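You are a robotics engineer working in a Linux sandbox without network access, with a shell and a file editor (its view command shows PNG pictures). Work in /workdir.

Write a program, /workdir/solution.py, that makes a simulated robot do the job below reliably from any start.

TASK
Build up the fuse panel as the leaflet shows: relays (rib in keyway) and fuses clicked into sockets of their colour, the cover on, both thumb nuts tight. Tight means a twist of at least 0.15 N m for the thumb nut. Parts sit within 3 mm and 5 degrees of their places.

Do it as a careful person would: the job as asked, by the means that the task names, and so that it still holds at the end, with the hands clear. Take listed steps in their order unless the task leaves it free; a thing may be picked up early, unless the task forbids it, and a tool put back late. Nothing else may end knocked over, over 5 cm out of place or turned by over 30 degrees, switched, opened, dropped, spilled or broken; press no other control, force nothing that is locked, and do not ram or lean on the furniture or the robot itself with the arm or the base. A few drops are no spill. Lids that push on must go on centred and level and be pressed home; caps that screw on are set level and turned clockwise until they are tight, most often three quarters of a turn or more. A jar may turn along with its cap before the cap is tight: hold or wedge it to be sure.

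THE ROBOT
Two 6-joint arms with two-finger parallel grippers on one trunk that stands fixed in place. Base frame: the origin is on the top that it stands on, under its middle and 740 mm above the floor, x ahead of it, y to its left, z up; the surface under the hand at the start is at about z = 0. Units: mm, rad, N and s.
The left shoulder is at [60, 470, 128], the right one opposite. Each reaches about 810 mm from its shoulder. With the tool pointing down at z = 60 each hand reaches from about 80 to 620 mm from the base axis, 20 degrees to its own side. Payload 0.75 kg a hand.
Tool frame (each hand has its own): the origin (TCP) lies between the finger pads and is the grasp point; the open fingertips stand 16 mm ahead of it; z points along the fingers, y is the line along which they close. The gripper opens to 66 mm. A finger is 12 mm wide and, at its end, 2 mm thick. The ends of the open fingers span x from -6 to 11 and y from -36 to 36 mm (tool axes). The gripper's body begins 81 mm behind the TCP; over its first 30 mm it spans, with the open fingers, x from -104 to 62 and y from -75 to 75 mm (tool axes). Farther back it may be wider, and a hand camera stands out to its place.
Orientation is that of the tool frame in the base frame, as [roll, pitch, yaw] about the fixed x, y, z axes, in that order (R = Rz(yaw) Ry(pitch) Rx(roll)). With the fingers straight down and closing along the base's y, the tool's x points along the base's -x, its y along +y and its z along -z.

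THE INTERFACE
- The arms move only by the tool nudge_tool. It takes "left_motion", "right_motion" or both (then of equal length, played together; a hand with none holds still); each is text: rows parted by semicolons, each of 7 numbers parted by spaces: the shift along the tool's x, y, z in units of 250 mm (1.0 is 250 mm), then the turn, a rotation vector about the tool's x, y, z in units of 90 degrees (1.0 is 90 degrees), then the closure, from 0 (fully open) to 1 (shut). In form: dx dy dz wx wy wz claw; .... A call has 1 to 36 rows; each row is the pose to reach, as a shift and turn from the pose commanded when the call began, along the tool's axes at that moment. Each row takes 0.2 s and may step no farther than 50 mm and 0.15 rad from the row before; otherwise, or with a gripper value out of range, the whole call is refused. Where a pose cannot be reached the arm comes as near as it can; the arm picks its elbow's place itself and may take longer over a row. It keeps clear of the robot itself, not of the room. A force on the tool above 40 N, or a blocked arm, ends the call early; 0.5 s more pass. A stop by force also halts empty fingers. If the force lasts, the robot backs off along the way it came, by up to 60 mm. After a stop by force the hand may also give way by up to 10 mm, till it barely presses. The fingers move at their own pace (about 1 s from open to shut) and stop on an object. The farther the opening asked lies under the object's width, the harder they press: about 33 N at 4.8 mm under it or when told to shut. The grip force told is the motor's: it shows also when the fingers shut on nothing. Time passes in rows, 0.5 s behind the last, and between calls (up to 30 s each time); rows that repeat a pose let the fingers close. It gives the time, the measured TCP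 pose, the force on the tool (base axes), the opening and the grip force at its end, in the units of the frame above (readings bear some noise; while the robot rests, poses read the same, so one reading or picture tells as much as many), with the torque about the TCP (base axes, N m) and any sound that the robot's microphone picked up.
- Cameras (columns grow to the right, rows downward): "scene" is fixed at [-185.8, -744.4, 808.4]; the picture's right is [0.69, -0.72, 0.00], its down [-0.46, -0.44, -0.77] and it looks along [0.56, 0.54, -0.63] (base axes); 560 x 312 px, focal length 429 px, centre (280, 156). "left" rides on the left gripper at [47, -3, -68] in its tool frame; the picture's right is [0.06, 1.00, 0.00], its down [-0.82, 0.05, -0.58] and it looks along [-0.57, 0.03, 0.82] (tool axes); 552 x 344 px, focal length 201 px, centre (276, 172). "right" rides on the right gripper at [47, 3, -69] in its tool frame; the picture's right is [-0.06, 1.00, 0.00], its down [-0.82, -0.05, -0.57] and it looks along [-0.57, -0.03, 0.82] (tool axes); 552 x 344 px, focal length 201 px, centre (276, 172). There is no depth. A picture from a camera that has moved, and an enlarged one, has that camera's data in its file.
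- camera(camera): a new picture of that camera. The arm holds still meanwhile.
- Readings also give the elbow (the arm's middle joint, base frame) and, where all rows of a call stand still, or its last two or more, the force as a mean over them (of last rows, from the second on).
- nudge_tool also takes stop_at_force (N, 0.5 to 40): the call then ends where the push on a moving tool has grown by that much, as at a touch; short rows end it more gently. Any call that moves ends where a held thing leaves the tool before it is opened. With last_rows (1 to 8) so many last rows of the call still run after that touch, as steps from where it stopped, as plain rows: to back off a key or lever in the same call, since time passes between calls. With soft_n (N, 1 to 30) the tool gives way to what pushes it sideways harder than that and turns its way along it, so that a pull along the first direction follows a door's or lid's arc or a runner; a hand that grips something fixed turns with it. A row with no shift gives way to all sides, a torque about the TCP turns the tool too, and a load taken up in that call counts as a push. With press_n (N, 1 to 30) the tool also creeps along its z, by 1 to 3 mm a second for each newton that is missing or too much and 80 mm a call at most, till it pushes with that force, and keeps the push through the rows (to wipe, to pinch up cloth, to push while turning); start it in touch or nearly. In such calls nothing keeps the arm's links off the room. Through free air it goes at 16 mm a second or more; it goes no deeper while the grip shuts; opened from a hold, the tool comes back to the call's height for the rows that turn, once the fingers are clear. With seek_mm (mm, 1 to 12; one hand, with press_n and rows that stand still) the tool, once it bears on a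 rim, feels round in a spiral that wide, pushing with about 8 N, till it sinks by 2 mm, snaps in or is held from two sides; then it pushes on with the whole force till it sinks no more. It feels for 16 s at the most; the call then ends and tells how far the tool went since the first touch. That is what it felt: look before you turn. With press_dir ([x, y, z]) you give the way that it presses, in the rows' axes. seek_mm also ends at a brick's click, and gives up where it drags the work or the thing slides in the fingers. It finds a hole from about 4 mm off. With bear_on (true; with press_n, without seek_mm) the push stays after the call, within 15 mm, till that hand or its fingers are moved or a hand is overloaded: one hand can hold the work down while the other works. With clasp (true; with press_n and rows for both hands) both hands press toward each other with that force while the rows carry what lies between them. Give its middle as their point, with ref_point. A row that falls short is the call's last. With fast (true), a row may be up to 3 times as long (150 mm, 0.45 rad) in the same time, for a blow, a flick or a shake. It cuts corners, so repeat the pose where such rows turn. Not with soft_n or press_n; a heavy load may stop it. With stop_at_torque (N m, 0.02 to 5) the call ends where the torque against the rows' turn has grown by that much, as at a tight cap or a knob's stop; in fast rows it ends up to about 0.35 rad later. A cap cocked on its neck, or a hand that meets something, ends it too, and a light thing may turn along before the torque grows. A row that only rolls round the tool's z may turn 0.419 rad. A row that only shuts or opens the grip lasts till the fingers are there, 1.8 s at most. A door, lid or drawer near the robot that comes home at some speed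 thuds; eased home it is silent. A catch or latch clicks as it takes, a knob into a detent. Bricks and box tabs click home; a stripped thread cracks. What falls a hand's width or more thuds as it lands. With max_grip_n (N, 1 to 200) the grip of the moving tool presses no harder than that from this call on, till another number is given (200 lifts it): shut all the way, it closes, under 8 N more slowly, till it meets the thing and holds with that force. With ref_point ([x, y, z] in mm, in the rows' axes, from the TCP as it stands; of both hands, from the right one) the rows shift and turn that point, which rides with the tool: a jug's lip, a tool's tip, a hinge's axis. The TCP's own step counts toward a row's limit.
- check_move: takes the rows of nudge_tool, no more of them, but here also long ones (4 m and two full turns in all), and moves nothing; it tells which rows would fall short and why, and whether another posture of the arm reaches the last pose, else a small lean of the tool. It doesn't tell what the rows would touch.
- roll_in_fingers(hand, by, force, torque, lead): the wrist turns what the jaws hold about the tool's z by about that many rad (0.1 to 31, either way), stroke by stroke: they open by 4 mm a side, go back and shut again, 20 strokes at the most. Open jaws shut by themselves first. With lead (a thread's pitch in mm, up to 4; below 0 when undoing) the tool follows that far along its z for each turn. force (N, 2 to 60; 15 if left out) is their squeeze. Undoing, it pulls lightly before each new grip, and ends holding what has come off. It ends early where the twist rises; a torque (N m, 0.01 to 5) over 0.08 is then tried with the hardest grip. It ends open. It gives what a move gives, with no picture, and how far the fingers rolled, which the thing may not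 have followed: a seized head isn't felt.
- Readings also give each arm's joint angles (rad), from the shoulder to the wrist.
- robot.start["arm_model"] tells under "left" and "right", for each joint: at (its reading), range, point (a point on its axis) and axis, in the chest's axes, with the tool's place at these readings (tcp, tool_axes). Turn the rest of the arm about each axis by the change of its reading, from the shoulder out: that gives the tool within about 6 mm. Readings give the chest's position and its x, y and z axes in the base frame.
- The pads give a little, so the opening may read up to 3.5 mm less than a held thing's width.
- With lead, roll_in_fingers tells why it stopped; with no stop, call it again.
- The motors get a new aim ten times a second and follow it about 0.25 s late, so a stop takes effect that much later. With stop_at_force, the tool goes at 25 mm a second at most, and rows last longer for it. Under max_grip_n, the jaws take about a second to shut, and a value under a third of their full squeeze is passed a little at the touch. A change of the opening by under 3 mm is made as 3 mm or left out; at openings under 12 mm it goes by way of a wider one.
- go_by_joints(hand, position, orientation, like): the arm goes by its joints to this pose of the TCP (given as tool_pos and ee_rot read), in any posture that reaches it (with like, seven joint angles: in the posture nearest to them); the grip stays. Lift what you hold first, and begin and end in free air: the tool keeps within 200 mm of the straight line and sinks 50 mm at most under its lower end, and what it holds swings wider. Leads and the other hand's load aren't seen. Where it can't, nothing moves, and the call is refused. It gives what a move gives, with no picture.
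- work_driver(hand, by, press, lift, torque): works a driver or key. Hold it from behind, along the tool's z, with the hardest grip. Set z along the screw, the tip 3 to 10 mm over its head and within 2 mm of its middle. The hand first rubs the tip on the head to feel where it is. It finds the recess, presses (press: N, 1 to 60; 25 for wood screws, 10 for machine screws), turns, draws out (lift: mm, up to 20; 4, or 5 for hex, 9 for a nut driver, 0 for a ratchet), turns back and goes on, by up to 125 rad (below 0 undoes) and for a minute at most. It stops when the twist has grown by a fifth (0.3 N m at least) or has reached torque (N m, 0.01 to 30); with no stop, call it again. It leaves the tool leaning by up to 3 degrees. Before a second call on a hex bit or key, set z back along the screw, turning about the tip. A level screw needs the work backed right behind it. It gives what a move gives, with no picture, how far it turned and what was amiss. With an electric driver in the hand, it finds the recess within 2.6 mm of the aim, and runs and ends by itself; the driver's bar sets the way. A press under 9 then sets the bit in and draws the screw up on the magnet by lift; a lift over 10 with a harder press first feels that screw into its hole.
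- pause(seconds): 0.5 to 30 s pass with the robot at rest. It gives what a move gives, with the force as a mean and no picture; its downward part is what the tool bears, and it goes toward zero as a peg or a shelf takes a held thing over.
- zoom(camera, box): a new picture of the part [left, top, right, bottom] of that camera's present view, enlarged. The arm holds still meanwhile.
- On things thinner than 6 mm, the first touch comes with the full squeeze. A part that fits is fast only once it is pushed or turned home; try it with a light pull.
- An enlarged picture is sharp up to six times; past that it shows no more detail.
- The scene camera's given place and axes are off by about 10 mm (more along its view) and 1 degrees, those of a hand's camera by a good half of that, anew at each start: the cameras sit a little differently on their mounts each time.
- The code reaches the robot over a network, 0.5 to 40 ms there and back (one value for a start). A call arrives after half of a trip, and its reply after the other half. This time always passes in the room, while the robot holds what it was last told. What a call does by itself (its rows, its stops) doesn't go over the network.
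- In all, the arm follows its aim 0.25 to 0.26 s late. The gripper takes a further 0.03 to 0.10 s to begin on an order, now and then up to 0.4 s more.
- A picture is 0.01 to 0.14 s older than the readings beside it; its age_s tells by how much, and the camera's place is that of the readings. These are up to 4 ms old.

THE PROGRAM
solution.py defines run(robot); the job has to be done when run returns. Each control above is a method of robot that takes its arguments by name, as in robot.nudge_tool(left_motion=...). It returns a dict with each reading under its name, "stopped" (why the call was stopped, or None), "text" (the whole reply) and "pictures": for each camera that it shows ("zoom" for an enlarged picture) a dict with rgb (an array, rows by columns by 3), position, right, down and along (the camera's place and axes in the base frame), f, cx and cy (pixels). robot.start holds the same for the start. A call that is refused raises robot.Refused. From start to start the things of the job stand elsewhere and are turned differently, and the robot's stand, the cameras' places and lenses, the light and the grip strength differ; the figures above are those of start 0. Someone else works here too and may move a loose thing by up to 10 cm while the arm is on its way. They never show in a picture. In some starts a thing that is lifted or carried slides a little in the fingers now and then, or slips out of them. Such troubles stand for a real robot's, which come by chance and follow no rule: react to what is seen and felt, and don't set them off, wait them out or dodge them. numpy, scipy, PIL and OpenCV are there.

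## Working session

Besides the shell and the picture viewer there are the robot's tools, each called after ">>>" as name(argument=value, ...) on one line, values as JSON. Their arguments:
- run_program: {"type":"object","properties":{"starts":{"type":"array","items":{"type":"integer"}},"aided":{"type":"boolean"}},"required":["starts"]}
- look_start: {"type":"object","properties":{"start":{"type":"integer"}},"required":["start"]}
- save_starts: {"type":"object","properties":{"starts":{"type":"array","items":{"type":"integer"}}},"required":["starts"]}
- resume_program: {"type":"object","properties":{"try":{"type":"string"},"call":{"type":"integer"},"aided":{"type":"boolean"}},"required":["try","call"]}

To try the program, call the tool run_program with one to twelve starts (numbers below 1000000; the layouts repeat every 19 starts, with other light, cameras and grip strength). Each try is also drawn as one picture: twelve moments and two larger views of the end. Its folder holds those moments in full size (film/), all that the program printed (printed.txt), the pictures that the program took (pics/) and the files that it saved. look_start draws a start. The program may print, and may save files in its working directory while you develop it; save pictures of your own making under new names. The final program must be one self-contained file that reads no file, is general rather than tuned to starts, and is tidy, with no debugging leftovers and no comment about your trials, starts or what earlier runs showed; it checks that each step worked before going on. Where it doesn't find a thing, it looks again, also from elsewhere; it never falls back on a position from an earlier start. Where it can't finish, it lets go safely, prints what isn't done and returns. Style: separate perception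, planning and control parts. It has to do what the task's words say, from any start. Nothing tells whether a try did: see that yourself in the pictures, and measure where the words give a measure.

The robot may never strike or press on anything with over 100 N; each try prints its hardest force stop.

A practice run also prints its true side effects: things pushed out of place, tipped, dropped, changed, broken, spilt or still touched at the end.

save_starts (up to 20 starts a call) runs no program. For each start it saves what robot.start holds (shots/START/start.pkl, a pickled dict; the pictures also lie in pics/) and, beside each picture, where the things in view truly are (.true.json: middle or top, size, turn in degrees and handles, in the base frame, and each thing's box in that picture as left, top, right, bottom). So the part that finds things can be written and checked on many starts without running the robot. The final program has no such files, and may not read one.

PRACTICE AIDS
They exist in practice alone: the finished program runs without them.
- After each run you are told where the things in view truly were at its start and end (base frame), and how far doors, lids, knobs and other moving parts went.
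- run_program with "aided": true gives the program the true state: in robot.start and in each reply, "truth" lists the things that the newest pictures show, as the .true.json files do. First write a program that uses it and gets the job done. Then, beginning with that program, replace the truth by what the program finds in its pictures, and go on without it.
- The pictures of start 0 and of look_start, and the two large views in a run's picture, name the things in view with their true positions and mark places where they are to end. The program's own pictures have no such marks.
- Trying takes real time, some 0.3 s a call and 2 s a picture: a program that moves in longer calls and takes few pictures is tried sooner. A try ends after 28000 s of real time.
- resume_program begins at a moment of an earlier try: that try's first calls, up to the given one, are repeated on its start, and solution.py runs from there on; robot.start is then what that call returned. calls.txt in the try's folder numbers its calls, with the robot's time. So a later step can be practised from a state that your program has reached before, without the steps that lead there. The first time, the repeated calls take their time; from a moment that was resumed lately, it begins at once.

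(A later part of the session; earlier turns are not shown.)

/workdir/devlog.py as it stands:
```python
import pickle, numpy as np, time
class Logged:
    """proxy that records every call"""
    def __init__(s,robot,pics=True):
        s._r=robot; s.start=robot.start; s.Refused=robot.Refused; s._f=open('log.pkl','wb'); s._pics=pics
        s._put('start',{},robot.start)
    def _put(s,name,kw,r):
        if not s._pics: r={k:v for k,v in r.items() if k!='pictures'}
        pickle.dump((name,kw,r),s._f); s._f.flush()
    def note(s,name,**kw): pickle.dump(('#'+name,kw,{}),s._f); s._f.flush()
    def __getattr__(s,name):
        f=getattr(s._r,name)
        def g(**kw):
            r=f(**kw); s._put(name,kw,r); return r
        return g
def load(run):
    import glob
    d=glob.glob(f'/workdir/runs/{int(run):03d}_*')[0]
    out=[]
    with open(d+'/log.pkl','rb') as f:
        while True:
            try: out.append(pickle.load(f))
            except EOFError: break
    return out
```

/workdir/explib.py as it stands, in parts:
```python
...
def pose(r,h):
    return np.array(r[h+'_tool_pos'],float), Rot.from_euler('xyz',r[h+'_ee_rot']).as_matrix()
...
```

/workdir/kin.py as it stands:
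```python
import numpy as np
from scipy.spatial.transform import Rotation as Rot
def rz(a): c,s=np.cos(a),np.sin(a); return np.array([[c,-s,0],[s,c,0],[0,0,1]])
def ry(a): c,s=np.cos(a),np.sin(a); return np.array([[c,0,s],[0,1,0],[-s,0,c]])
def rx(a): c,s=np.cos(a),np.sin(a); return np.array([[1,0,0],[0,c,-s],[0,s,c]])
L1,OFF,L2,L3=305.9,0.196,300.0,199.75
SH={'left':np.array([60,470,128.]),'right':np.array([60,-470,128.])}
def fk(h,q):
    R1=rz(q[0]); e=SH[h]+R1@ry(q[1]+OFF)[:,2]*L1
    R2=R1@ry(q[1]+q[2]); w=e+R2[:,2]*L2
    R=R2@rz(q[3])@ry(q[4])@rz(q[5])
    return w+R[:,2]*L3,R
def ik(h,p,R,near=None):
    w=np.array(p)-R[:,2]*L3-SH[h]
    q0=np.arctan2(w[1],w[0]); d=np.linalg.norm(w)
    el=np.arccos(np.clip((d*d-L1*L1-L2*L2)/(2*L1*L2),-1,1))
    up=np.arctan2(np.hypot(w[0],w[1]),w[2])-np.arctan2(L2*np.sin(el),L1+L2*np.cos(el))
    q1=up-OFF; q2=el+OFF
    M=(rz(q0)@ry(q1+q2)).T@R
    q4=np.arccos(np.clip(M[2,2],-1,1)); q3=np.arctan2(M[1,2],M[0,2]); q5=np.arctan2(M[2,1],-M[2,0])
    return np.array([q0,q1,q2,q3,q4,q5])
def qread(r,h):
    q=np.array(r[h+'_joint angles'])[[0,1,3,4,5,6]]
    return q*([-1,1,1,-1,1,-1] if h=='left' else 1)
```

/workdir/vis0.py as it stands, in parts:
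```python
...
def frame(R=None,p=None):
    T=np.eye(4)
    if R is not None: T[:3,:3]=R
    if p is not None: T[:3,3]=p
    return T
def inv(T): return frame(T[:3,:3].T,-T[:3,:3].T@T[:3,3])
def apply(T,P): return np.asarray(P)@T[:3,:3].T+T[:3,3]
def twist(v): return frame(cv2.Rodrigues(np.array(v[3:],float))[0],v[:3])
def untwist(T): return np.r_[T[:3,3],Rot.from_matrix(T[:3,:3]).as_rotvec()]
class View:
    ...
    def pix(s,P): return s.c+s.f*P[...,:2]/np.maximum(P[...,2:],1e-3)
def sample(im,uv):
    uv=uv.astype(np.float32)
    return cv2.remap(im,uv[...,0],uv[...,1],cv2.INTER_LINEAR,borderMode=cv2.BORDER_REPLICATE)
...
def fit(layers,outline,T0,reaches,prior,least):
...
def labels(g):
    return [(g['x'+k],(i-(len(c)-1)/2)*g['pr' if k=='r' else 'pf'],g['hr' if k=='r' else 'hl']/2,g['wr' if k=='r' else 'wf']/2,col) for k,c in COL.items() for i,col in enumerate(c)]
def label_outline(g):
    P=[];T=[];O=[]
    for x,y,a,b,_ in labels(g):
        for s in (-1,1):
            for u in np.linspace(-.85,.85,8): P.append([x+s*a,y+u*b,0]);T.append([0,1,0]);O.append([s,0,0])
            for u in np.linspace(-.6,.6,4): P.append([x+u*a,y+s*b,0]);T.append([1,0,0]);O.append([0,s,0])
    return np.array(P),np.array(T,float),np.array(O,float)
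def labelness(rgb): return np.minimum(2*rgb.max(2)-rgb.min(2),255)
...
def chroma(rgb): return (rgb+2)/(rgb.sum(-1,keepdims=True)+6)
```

```bash
cd /workdir; cat >> vis0.py <<'E'
G=dict(xf=-61.96,xm=-23.84,xr=16.83,hl=10.3,hr=11.22,wf=31.5,wr=38.3,pr=44.4,pf=37.)
LAB=labels(G); LOUT=label_outline(G)
HUE=dict(blue=(14,29,56),purple=(31,23,45),yellow=(52,44,4),red=(71,15,13),orange=(61,30,9),green=(15,57,28),white=(33,35,32))
TABLE=np.array([.29,.395,.315])
def gains(rgb):
    im=rgb.astype(np.float32); ch=chroma(im)
    m=(ch[...,1]>ch[...,0]+.04)&(ch[...,1]>ch[...,2])&(ch[...,0]>.22)&(im.sum(2)>200)
    return (TABLE/np.median(ch[m],0)).astype(np.float32)
def likeness(rgb,col):
    d=np.linalg.norm(chroma(rgb)-np.array(HUE[col],np.float32)/100,axis=-1)
    if col=='white': return np.clip(1.5-d/.05,0,1)*np.clip((rgb.min(-1)-100)/50,0,1)
    return np.clip(1.6-d/(.07 if col=='purple' else .11),0,1)*np.clip((rgb.max(-1)-40)/40,0,1)
def coarse_panel(view,T,span,turns,scales):
    res=2.; m=np.array([90,140])+span
    X,Y=np.meshgrid(np.arange(-m[0],m[0]+1,res),np.arange(-m[1],m[1]+1,res),indexing='ij')
    C=apply(T,np.stack([X,Y,0*X],-1)); uv=view.pix(C)
    flat=sample(view.rgb,uv)*((uv>0).all(2)&(uv<view.size-1).all(2)&(C[...,2]>10))[...,None]
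    maps={}
    for col in HUE:
        k=cv2.blur(likeness(flat,col),(13,4)); maps[col]=k-np.maximum(np.roll(k,6,0),np.roll(k,-6,0))
    n=int(span/res); best=(-1,)
    L=np.array([l[:2] for l in LAB])
    for a in np.radians(turns):
        for s in scales:
            I=np.round((s*L@np.array([[np.cos(a),np.sin(a)],[-np.sin(a),np.cos(a)]])+m)/res).astype(int)
            S=sum(maps[l[4]][i-n:i+n+1,j-n:j+n+1] for (i,j),l in zip(I,LAB))
            k=np.unravel_index(S.argmax(),S.shape)
            if S[k]>best[0]: best=(S[k],I+k-n)
    obj=[];img=[]
    for (i,j),l in zip(best[1],LAB):
        w=maps[l[4]][max(i-4,0):i+5,max(j-6,0):j+7]
        if w.max()>.35:
            w=np.clip(w-.7*w.max(),0,None); ii,jj=np.indices(w.shape)
            obj.append([l[0],l[1],0]); img.append(view.pix(apply(T,[(max(i-4,0)+(w*ii).sum()/w.sum())*res-m[0],(max(j-6,0)+(w*jj).sum()/w.sum())*res-m[1],0])))
    if len(obj)<6: return None
    obj,img=np.array(obj),np.array(img)
    from scipy.optimize import least_squares
    s=least_squares(lambda x:np.r_[((view.pix(apply(T@twist(x),obj))-img)*T[2,3]/view.f).ravel(),x*[.01,.01,.1,15,15,5]],np.zeros(6),loss='soft_l1')
    return T@twist(s.x)
E
cat > cal1.py <<'E'
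from vis0 import *
import pickle,sys,kin
from explib import pose
def loadlog(d):
    out=[]
    with open(d+'/log.pkl','rb') as f:
        while True:
            try: out.append(pickle.load(f))
            except EOFError: return out
for s,P0 in ((0,[275,-50]),(2,[280,40]),(29,[260,-60])):
    L=loadlog(f'runs/008_start{s}'); gn={h:gains(L[0][2]['pictures'][h]['rgb']) for h in ('left','right')}; D=[]
    for i,(n,kw,r) in enumerate(L):
        if n!='#view': continue
        h=kw['h']; vs=[View(L[i+1][2]['pictures'][h]),View(L[i+2][2]['pictures']['zoom'])]
        for v in vs: v.rgb*=gn[h]
        T=inv(vs[0].read)@frame(p=P0+[34])
        T=coarse_panel(vs[0],T,70,range(-9,10,3),[.85,.92,1,1.08,1.16])
        if T is None: continue
        lay=[(v,labelness(v.rgb)) for v in vs]
        T,f=fit(lay,lambda e:LOUT,T,[4,3,1.5,1,.6],np.eye(6)*1e-5,25)
        if f['n']<200 or f['n']<.4*f['seen']: continue
        rd=L[i-1][2]; cmd=L[i-2][1]
        D.append(dict(h=h,T=T,H=f['H'],n=f['n'],rms=f['rms'],cam=vs[1].read,tool=frame(pose(rd,h)[1],pose(rd,h)[0]),q=kin.ik(h,*pose(rd,h)),qj=kin.qread(rd,h),qc=kin.ik(h,cmd['p'],cmd['R']),F=rd[h+'_wrist_force'],M=rd[h+'_ft_torque'],i=i))
    print(s,len(D),np.median([d['n'] for d in D]),np.median([d['rms'] for d in D]),np.median([(d['cam']@d['T'])[:3,3] for d in D],0))
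    pickle.dump(D,open(f'tmp/cal{s}.pkl','wb'))
E
python3 cal1.py
```

```text
0 60 527.0 0.18598363339212542 [282.27 -52.28  27.69]
2 54 534.5 0.161694277978295 [272.97  44.52  24.12]
29 28 452.5 0.1814124964372753 [ 231.4  -106.36   24.58]
```

```bash
cd /workdir; cat > cal2.py <<'E'
from vis0 import *
import pickle,kin
from kin import *
from scipy.optimize import least_squares
def chain(h,q):
    R1=rz(q[0]); s=SH[h]; e=s+R1@ry(q[1]+OFF)[:,2]*L1
    R2=R1@ry(q[1]+q[2]); w=e+R2[:,2]*L2; R3=R2@rz(q[3]); R=R3@ry(q[4])@rz(q[5])
    return np.array([s,s,e,w,w,w]),np.array([[0,0,1],R1[:,1],R1[:,1],R2[:,2],R3[:,1],R[:,2]]),frame(R,w+R[:,2]*L3)
def grav(h,q):
    P,A,T=chain(h,q)
    bodies=[(P[1]+.69*(P[2]-P[1]),.79,2),(P[2]+.35*(P[3]-P[2]),.32,3),(P[2]+.83*(P[3]-P[2]),.41,4),(apply(T,[0,0,-153]),.115,5),(apply(T,[-12,0,-95]),.6,6)]
    return np.array([sum(A[j]@np.cross(c-P[j],[0,0,-9.81e-3*m]) for c,m,n in bodies if j<n) for j in range(6)])
if __name__=='__main__':
  for s in (0,2,29):
    D=pickle.load(open(f'tmp/cal{s}.pkl','rb'))
    for d in D:
        d['g']=grav(d['h'],d['q']); d['mount']=inv(d['tool'])@d['cam']
    for name,feats in [('off',[]),('grav',['g']),('grav+sign',['g','s']),('grav+cmd',['g','c']),('all',['g','s','c'])]:
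        nf=len(feats); K=6+6+6*nf
        def F(d,f): return {'g':d['g']/[1,5,3,.5,.5,.1],'s':np.tanh(d['g']/.03),'c':(d['qc']-d['q']+[0,.011,.008,0,0,0])/.01}[f]
        def model(x,d):
            y=x[3+K*(d['h']=='right'):][:K]
            dq=y[6:12]+sum(y[12+6*i:18+6*i]*F(d,f) for i,f in enumerate(feats))
            return chain(d['h'],d['q']+dq*1e-3)[2]@d['mount']@twist(y[:6]*[1,1,1,1e-3,1e-3,1e-3])
        def err(x):
            P=frame(rz(x[2]*1e-3),[x[0],x[1],34])
            return np.array([untwist(inv(model(x,d))@P@inv(d['T']))*[1,1,1,300,300,300] for d in D])
        x=np.r_[np.median([(d['cam']@d['T'])[:2,3] for d in D],0),0,np.zeros(2*K)]
        r=least_squares(lambda x:np.r_[err(x).ravel(),x[3:]*.02],x,loss='soft_l1',max_nfev=15); e=err(r.x)
        print(s,name,r.x[:3],'mm',np.median(abs(e[:,:3]),0)*1.5,'deg',np.median(abs(e[:,3:]),0)*1.5*57.3/300)
        if name in('all','grav+sign'): print(r.x[3:3+K].reshape(-1,6).round(0).tolist(),'\n',r.x[3+K:].reshape(-1,6).round(0).tolist())
E
time python3 cal2.py
```

```text
0 off [276.66 -48.75 -10.93] mm [0.79 1.19 0.53] deg [0.18 0.14 0.11]
0 grav [276.22 -48.26  -9.72] mm [0.75 1.21 0.58] deg [0.16 0.14 0.11]
0 grav+sign [275.64 -48.12  -7.5 ] mm [0.8  1.19 0.55] deg [0.19 0.14 0.1 ]
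[[-4.0, 2.0, 2.0, 9.0, 11.0, -15.0], [-24.0, -8.0, 6.0, 47.0, -34.0, -19.0], [0.0, 8.0, -5.0, 13.0, 13.0, 0.0], [-0.0, -8.0, 6.0, -2.0, -0.0, -0.0]] 
 [[-1.0, 5.0, -4.0, 7.0, 21.0, -18.0], [-32.0, -0.0, 1.0, 84.0, 11.0, -26.0], [0.0, -1.0, -6.0, 4.0, 1.0, -0.0], [0.0, -0.0, 1.0, -2.0, -0.0, 0.0]]
0 grav+cmd [276.25 -48.29  -9.36] mm [0.76 1.03 0.59] deg [0.15 0.13 0.12]
0 all [277.56 -48.53 -15.77] mm [0.68 1.05 0.64] deg [0.18 0.15 0.16]
[[-4.0, 0.0, 4.0, 11.0, 6.0, -8.0], [-17.0, -3.0, -2.0, 41.0, -19.0, -10.0], [0.0, 1.0, -3.0, 2.0, 1.0, 1.0], [-0.0, -3.0, -2.0, 3.0, 0.0, 2.0], [-1.0, -1.0, -1.0, 5.0, -3.0, 3.0]] 
 [[-1.0, 6.0, -4.0, 8.0, 21.0, -16.0], [-36.0, -2.0, -1.0, 86.0, 7.0, -25.0], [-0.0, 1.0, -0.0, -2.0, 2.0, 1.0], [-0.0, -2.0, -1.0, -0.0, -0.0, 2.0], [-0.0, 0.0, 1.0, -6.0, 2.0, -1.0]]
2 off [276.78  54.92   8.98] mm [0.55 0.59 0.25] deg [0.13 0.08 0.06]
2 grav [276.95  55.03   9.31] mm [0.55 0.62 0.29] deg [0.11 0.07 0.06]
2 grav+sign [276.94  55.04   9.32] mm [0.57 0.59 0.3 ] deg [0.11 0.07 0.05]
[[-1.0, -1.0, -8.0, 6.0, -17.0, 25.0], [1.0, 2.0, 18.0, 38.0, 12.0, 24.0], [0.0, -2.0, -24.0, -1.0, 1.0, 1.0], [0.0, 2.0, 18.0, -1.0, 0.0, -0.0]] 
 [[6.0, 2.0, -17.0, 14.0, -9.0, 12.0], [-1.0, 3.0, -5.0, 38.0, -26.0, 19.0], [0.0, -1.0, -0.0, -3.0, 1.0, -3.0], [-0.0, 3.0, -5.0, 1.0, -0.0, 0.0]]
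2 grav+cmd [276.93  55.     9.33] mm [0.53 0.61 0.3 ] deg [0.11 0.08 0.06]
2 all [276.93  55.02   9.34] mm [0.52 0.58 0.31] deg [0.11 0.07 0.05]
[[-1.0, -1.0, -8.0, 5.0, -16.0, 24.0], [1.0, 2.0, 20.0, 38.0, 12.0, 25.0], [0.0, -2.0, -27.0, 1.0, 1.0, 0.0], [-0.0, 2.0, 20.0, -1.0, 0.0, -0.0], [3.0, 0.0, -0.0, 1.0, -1.0, 0.0]] 
 [[6.0, 2.0, -17.0, 14.0, -10.0, 12.0], [-1.0, 3.0, -6.0, 38.0, -26.0, 19.0], [0.0, -0.0, 2.0, -3.0, 2.0, -2.0], [0.0, 3.0, -6.0, 1.0, -0.0, -0.0], [-0.0, -0.0, -0.0, 0.0, -0.0, 0.0]]
29 off [227.27 -99.13  -9.93] mm [0.98 1.14 0.39] deg [0.12 0.16 0.17]
29 grav [227.95 -99.04  -9.09] mm [0.99 0.97 0.48] deg [0.14 0.15 0.2 ]
29 grav+sign [226.64 -98.47  -5.52] mm [0.92 1.02 0.54] deg [0.14 0.17 0.2 ]
[[-1.0, 6.0, 5.0, 8.0, -9.0, 9.0], [-2.0, -4.0, 1.0, 3.0, -10.0, 13.0], [0.0, 2.0, 1.0, -2.0, 2.0, -0.0], [-0.0, -4.0, 1.0, -3.0, 1.0, -1.0]] 
 [[4.0, 8.0, -3.0, 6.0, -6.0, 14.0], [-12.0, 2.0, 6.0, 34.0, -8.0, 16.0], [0.0, -4.0, -12.0, 4.0, 1.0, 0.0], [0.0, 2.0, 6.0, -1.0, 0.0, 1.0]]
29 grav+cmd [225.92 -98.03  -3.07] mm [0.99 0.84 0.46] deg [0.18 0.18 0.22]
29 all [225.57 -97.89  -2.28] mm [1.06 0.99 0.48] deg [0.16 0.16 0.19]
[[1.0, 4.0, 4.0, 10.0, -5.0, 8.0], [-4.0, -1.0, -2.0, 4.0, -6.0, 9.0], [-0.0, 1.0, -2.0, -5.0, 2.0, -1.0], [0.0, -1.0, -2.0, -4.0, 2.0, -4.0], [-6.0, -0.0, 1.0, -1.0, 4.0, -5.0]] 
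 [[4.0, 8.0, -3.0, 6.0, -6.0, 14.0], [-9.0, 2.0, 6.0, 33.0, -8.0, 16.0], [0.0, -5.0, -12.0, -1.0, 2.0, 1.0], [0.0, 2.0, 6.0, -1.0, 0.0, 2.0], [-1.0, -1.0, -0.0, -5.0, 0.0, 1.0]]
real	0m43.931s
user	0m58.790s
sys	0m0.044s
```

```bash
cd /workdir; cat > cal3.py <<'E'
from cal2 import *
for s in (0,2,29):
    D=pickle.load(open(f'tmp/cal{s}.pkl','rb'))
    D=[d for d in D if d['n']>380]
    for d in D: d['mount']=inv(d['tool'])@d['cam']; d['g']=grav(d['h'],d['q'])
    for name in ('base','base+scale','base+scale+g'):
        K=21
        def model(x,d):
            y=x[4+K*(d['h']=='right'):][:K]
            dq=y[6:12]+(y[15:21]*d['g']/[1,5,3,.5,.5,.1] if '+g' in name else 0)
            return frame(p=y[12:15])@chain(d['h'],d['q']+dq*1e-3)[2]@d['mount']@twist(y[:6]*[1,1,1,1e-3,1e-3,1e-3])
        def err(x):
            P=frame(rz(x[2]*1e-3),[x[0],x[1],34]); E=[]
            for d in D:
                T=d['T'].copy(); 
                if 'scale' in name: T[:3,3]*=1+x[3]*1e-3
                A=inv(model(x,d))@P
                E.append(np.r_[A[:3,3]-T[:3,3],Rot.from_matrix(A[:3,:3]@T[:3,:3].T).as_rotvec()*100])
            return np.array(E)
        x=np.r_[np.median([(d['cam']@d['T'])[:2,3] for d in D],0),0,0,np.zeros(2*K)]
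        r=least_squares(lambda x:np.r_[err(x).ravel(),x[4:]*np.tile([.03]*3+[.02]*3+[.01]*6+[.1]*3+[.02]*6,2)],x,loss='soft_l1',f_scale=.5,max_nfev=15); e=err(r.x)
        print(s,len(D),name,r.x[:4],'mm',np.median(abs(e[:,:3]),0)*1.5,'deg',np.median(abs(e[:,3:]),0)*1.5*57.3/100)
        if name=='base+scale+g': print(r.x[4:4+K].round(0).tolist(),'\n',r.x[4+K:].round(0).tolist())
E
time python3 cal3.py
```

```text
0 55 base [275.94 -45.53  -4.06   0.  ] mm [1.12 1.31 1.14] deg [0.59 0.46 0.38]
0 55 base+scale [275.93 -45.59  -3.85  -3.31] mm [1.08 1.47 0.93] deg [0.58 0.41 0.42]
0 55 base+scale+g [278.15 -45.75   0.23  -1.49] mm [0.67 0.76 0.53] deg [0.37 0.23 0.26]
[-3.0, 3.0, -2.0, 6.0, 6.0, -7.0, -1.0, -1.0, -6.0, 39.0, -14.0, -9.0, -6.0, -1.0, -8.0, 0.0, 1.0, -8.0, 6.0, -2.0, 0.0] 
 [-1.0, 5.0, -4.0, 5.0, 18.0, -12.0, -9.0, 1.0, -4.0, 80.0, 5.0, -20.0, 10.0, -3.0, 1.0, 0.0, 0.0, -1.0, -3.0, 4.0, 1.0]
2 51 base [ 276.42   54.2    10.25 -240.07] mm [0.21 0.13 0.24] deg [0.14 0.1  0.07]
2 51 base+scale [276.36  54.09  10.26  -1.89] mm [0.24 0.14 0.21] deg [0.14 0.09 0.07]
2 51 base+scale+g [274.05  49.38  15.73  -5.78] mm [0.56 0.55 0.45] deg [0.28 0.4  0.31]
[-2.0, -2.0, -5.0, 2.0, -10.0, 17.0, -8.0, 3.0, 4.0, 31.0, 8.0, 20.0, 3.0, -2.0, 3.0, -0.0, 0.0, 5.0, -1.0, 3.0, -0.0] 
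 [5.0, 1.0, -17.0, 6.0, -7.0, 12.0, -5.0, -0.0, -7.0, 34.0, -14.0, 14.0, -4.0, -2.0, -4.0, -0.0, 3.0, -8.0, 3.0, 2.0, -1.0]
29 20 base [ 226.62 -100.81    8.08    0.  ] mm [0.51 0.55 0.5 ] deg [0.41 0.42 0.56]
29 20 base+scale [ 226.45 -100.38    8.37   -0.32] mm [0.53 0.34 0.54] deg [0.37 0.43 0.43]
29 20 base+scale+g [224.77 -98.83   3.36  -2.55] mm [0.36 0.32 0.25] deg [0.15 0.17 0.12]
[-1.0, 5.0, 2.0, 6.0, -5.0, 6.0, -3.0, 2.0, -2.0, 5.0, -8.0, 9.0, -1.0, 1.0, -1.0, 0.0, 1.0, -3.0, 1.0, 0.0, -1.0] 
 [3.0, 8.0, -2.0, 6.0, -4.0, 14.0, -4.0, 1.0, 7.0, 33.0, -7.0, 17.0, 1.0, -1.0, -1.0, -0.0, -3.0, -8.0, 2.0, 1.0, -0.0]
real	0m21.198s
user	0m31.079s
sys	0m0.076s
```

```bash
cd /workdir; cat > cal3.py <<'E'
from cal2 import *
def gn(f,x,sig,it=6):
    for k in range(it):
        r=f(x); J=np.array([(f(x+np.eye(len(x))[i]*1e-2)-r)/1e-2 for i in range(len(x))]).T
        w=1/(1+(r/max(.5,20/3**k))**2)/.3**2
        x=x-np.linalg.solve((J*w[:,None]).T@J+np.diag(sig**-2.),J.T@(w*r)+x/sig**2)
    return x
for s in (0,2,29):
    D=pickle.load(open(f'tmp/cal{s}.pkl','rb'))
    D=[d for d in D if d['n']>380]
    for d in D: d['mount']=inv(d['tool'])@d['cam']; d['g']=grav(d['h'],d['q'])
    for name in ('off','scale','base+scale','scale+g','scale+s','scale+c'):
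        K=21
        def model(x,d):
            y=x[4+K*(d['h']=='right'):][:K]
            ft={'g':d['g']/[1,5,3,.5,.5,.1],'s':np.tanh(d['g']/.03),'c':(d['qc']-d['q']+[0,.011,.008,0,0,0])/.01}.get(name[-1] if name[-2]=='+' else '',0)
            dq=y[6:12]+y[15:21]*ft
            return frame(p=y[12:15]*('base' in name))@chain(d['h'],d['q']+dq*1e-3)[2]@d['mount']@twist(y[:6]*[1,1,1,1e-3,1e-3,1e-3])
        def err(x):
            P=frame(rz(x[2]*1e-3),[x[0],x[1],34]); E=[]
            for d in D:
                T=d['T'].copy(); 
                if 'scale' in name: T[:3,3]*=1+x[3]*1e-3
                A=inv(model(x,d))@P
                E.append(np.r_[A[:3,3]-T[:3,3],cv2.Rodrigues(A[:3,:3]@T[:3,:3].T)[0].ravel()*100])
            return np.array(E)
        x=np.r_[np.median([(d['cam']@d['T'])[:2,3] for d in D],0),0,0,np.zeros(2*K)]
        x=gn(lambda x:err(x).ravel(),x,np.r_[1e4,1e4,1e3,30,np.tile([6]*3+[12]*3+[40]*6+[3]*3+[15]*6,2)]); e=err(x)
        print(s,len(D),name,x[:4],'mm',np.median(abs(e[:,:3]),0)*1.5,'deg',np.median(abs(e[:,3:]),0)*1.5*57.3/100,'max',abs(e[:,:3]).max().round(1))
        if name in('scale','scale+g'): print('   ',x[4:4+K].round(0).astype(int).tolist(),x[4+K:].round(0).astype(int).tolist())
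E
time python3 cal3.py
```

```text
0 55 off [277.83 -48.75  -9.14   0.  ] mm [0.22 0.3  0.3 ] deg [0.2  0.17 0.12] max 1.4
0 55 scale [277.47 -48.88  -8.9   -3.02] mm [0.17 0.21 0.26] deg [0.21 0.18 0.1 ] max 1.7
    [-3, 2, 1, 8, 1, -2, -21, 2, 1, 48, -32, -31, 0, 0, 0, 0, 0, 0, 0, 0, 0] [-1, 5, -4, 6, 10, -1, -34, 0, -5, 81, 10, -47, 0, 0, 0, 0, 0, 0, 0, 0, 0]
0 55 base+scale [276.6  -49.04  -7.72  -2.38] mm [0.18 0.23 0.29] deg [0.2  0.13 0.08] max 1.6
0 55 scale+g [276.59 -48.47  -7.79  -2.55] mm [0.17 0.23 0.32] deg [0.21 0.16 0.11] max 1.5
    [-3, 2, 1, 8, 1, -2, -23, -6, 14, 48, -32, -33, 0, 0, 0, 0, 3, -8, 3, 3, -4] [-1, 5, -4, 6, 9, -1, -32, 0, 3, 81, 10, -47, 0, 0, 0, 0, 0, -7, 0, 0, 1]
0 55 scale+s [277.44 -48.93  -8.97  -2.74] mm [0.15 0.21 0.3 ] deg [0.21 0.17 0.1 ] max 1.6
0 55 scale+c [277.36 -48.93  -8.92  -3.24] mm [0.16 0.19 0.26] deg [0.23 0.18 0.1 ] max 1.5
2 51 off [277.15  54.52  10.39   0.  ] mm [0.27 0.16 0.24] deg [0.15 0.11 0.08] max 1.0
2 51 scale [276.95  54.33  10.39  -2.59] mm [0.21 0.12 0.21] deg [0.15 0.11 0.09] max 1.0
    [-2, -1, -6, 5, -2, 4, 2, 3, 4, 36, 15, 48, 0, 0, 0, 0, 0, 0, 0, 0, 0] [5, 2, -16, 13, -1, 1, -1, 4, -9, 38, -26, 32, 0, 0, 0, 0, 0, 0, 0, 0, 0]
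2 51 base+scale [276.38  54.08  10.19  -2.  ] mm [0.21 0.15 0.21] deg [0.13 0.09 0.07] max 0.7
2 51 scale+g [276.63  54.33  10.22  -2.4 ] mm [0.18 0.13 0.19] deg [0.16 0.1  0.08] max 0.9
    [-2, -1, -7, 5, -2, 4, 2, 2, 7, 36, 14, 49, 0, 0, 0, 0, 0, -2, -1, -2, 1] [5, 2, -16, 13, -1, 1, -1, 2, -5, 38, -26, 33, 0, 0, 0, 0, 1, -3, 1, 2, 1]
2 51 scale+s [276.96  54.32  10.44  -2.49] mm [0.2  0.18 0.22] deg [0.15 0.12 0.08] max 0.9
2 51 scale+c [276.84  54.27  10.21  -2.67] mm [0.2  0.16 0.24] deg [0.15 0.11 0.08] max 0.9
29 20 off [226.24 -98.39  -1.52   0.  ] mm [0.17 0.18 0.27] deg [0.23 0.13 0.12] max 0.7
29 20 scale [226.25 -98.39  -1.51  -0.01] mm [0.17 0.18 0.27] deg [0.23 0.13 0.12] max 0.7
    [0, 6, 3, 8, -4, -1, -3, 1, 0, 8, -8, 19, 0, 0, 0, 0, 0, 0, 0, 0, 0] [2, 8, -3, 7, 3, 4, -8, -1, -1, 30, -9, 30, 0, 0, 0, 0, 0, 0, 0, 0, 0]
29 20 base+scale [225.61 -99.52  -1.    -2.51] mm [0.16 0.17 0.21] deg [0.15 0.17 0.1 ] max 0.7
29 20 scale+g [226.71 -98.82  -3.26  -3.08] mm [0.13 0.28 0.24] deg [0.18 0.12 0.09] max 0.7
    [-2, 5, 4, 8, -3, 1, -1, -6, 8, 7, -9, 23, 0, 0, 0, 0, 2, -4, -1, -2, 1] [2, 8, -2, 5, 3, 4, -11, 1, 14, 32, -7, 29, 0, 0, 0, 0, -3, -14, 3, 3, 2]
29 20 scale+s [226.27 -98.57  -2.43  -1.26] mm [0.16 0.32 0.18] deg [0.2  0.12 0.11] max 0.8
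29 20 scale+c [225.64 -98.5   -2.47  -2.07] mm [0.13 0.26 0.24] deg [0.24 0.14 0.12] max 0.7
real	0m16.282s
user	0m23.728s
sys	0m0.062s
```

```bash
cd /workdir; ls -la; wc -l *.py
```

```text
total 104
drwxr-xr-x  8 agent agent 4096 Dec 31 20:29 .
drwxr-xr-x 22 root  root  4096 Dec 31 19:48 ..
drwxr-xr-x  2 agent agent 4096 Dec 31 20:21 __pycache__
-rw-r--r--  1 agent agent 1374 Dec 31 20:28 cal1.py
-rw-r--r--  1 agent agent 1983 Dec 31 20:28 cal2.py
-rw-r--r--  1 agent agent 1796 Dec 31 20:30 cal3.py
-rw-r--r--  1 agent agent 1413 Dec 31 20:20 col.py
-rw-r--r--  1 agent agent  890 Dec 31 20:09 devlog.py
-rw-r--r--  1 agent agent 3197 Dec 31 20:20 explib.py
-rw-r--r--  1 agent agent  772 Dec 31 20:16 geo1.py
-rw-r--r--  1 agent agent 3152 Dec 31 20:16 geo2.py
-rw-r--r--  1 agent agent 1119 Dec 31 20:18 geo3.py
-rw-r--r--  1 agent agent 2817 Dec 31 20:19 geo4.py
-rw-r--r--  1 agent agent  673 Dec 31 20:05 grid.py
-rw-r--r--  1 agent agent 1152 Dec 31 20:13 kin.py
-rw-r--r--  1 agent agent  631 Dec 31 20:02 mont.py
drwxr-xr-x  2 agent agent 4096 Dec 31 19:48 pics
-rw-r--r--  1 agent agent 1257 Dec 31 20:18 rect.py
drwxr-xr-x 11 agent agent 4096 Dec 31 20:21 runs
drwxr-xr-x 21 agent agent 4096 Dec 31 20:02 shots
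-rw-r--r--  1 agent agent 1127 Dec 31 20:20 solution.py
drwxr-xr-x  3 agent agent 4096 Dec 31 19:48 start0
drwxr-xr-x  3 agent agent 4096 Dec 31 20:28 tmp
-rw-r--r--  1 agent agent 7493 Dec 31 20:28 vis0.py
   25 cal1.py
   31 cal2.py
   30 cal3.py
   24 col.py
   24 devlog.py
   56 explib.py
   12 geo1.py
   36 geo2.py
   21 geo3.py
   51 geo4.py
   13 grid.py
   24 kin.py
   14 mont.py
   22 rect.py
   22 solution.py
  133 vis0.py
  538 total
```

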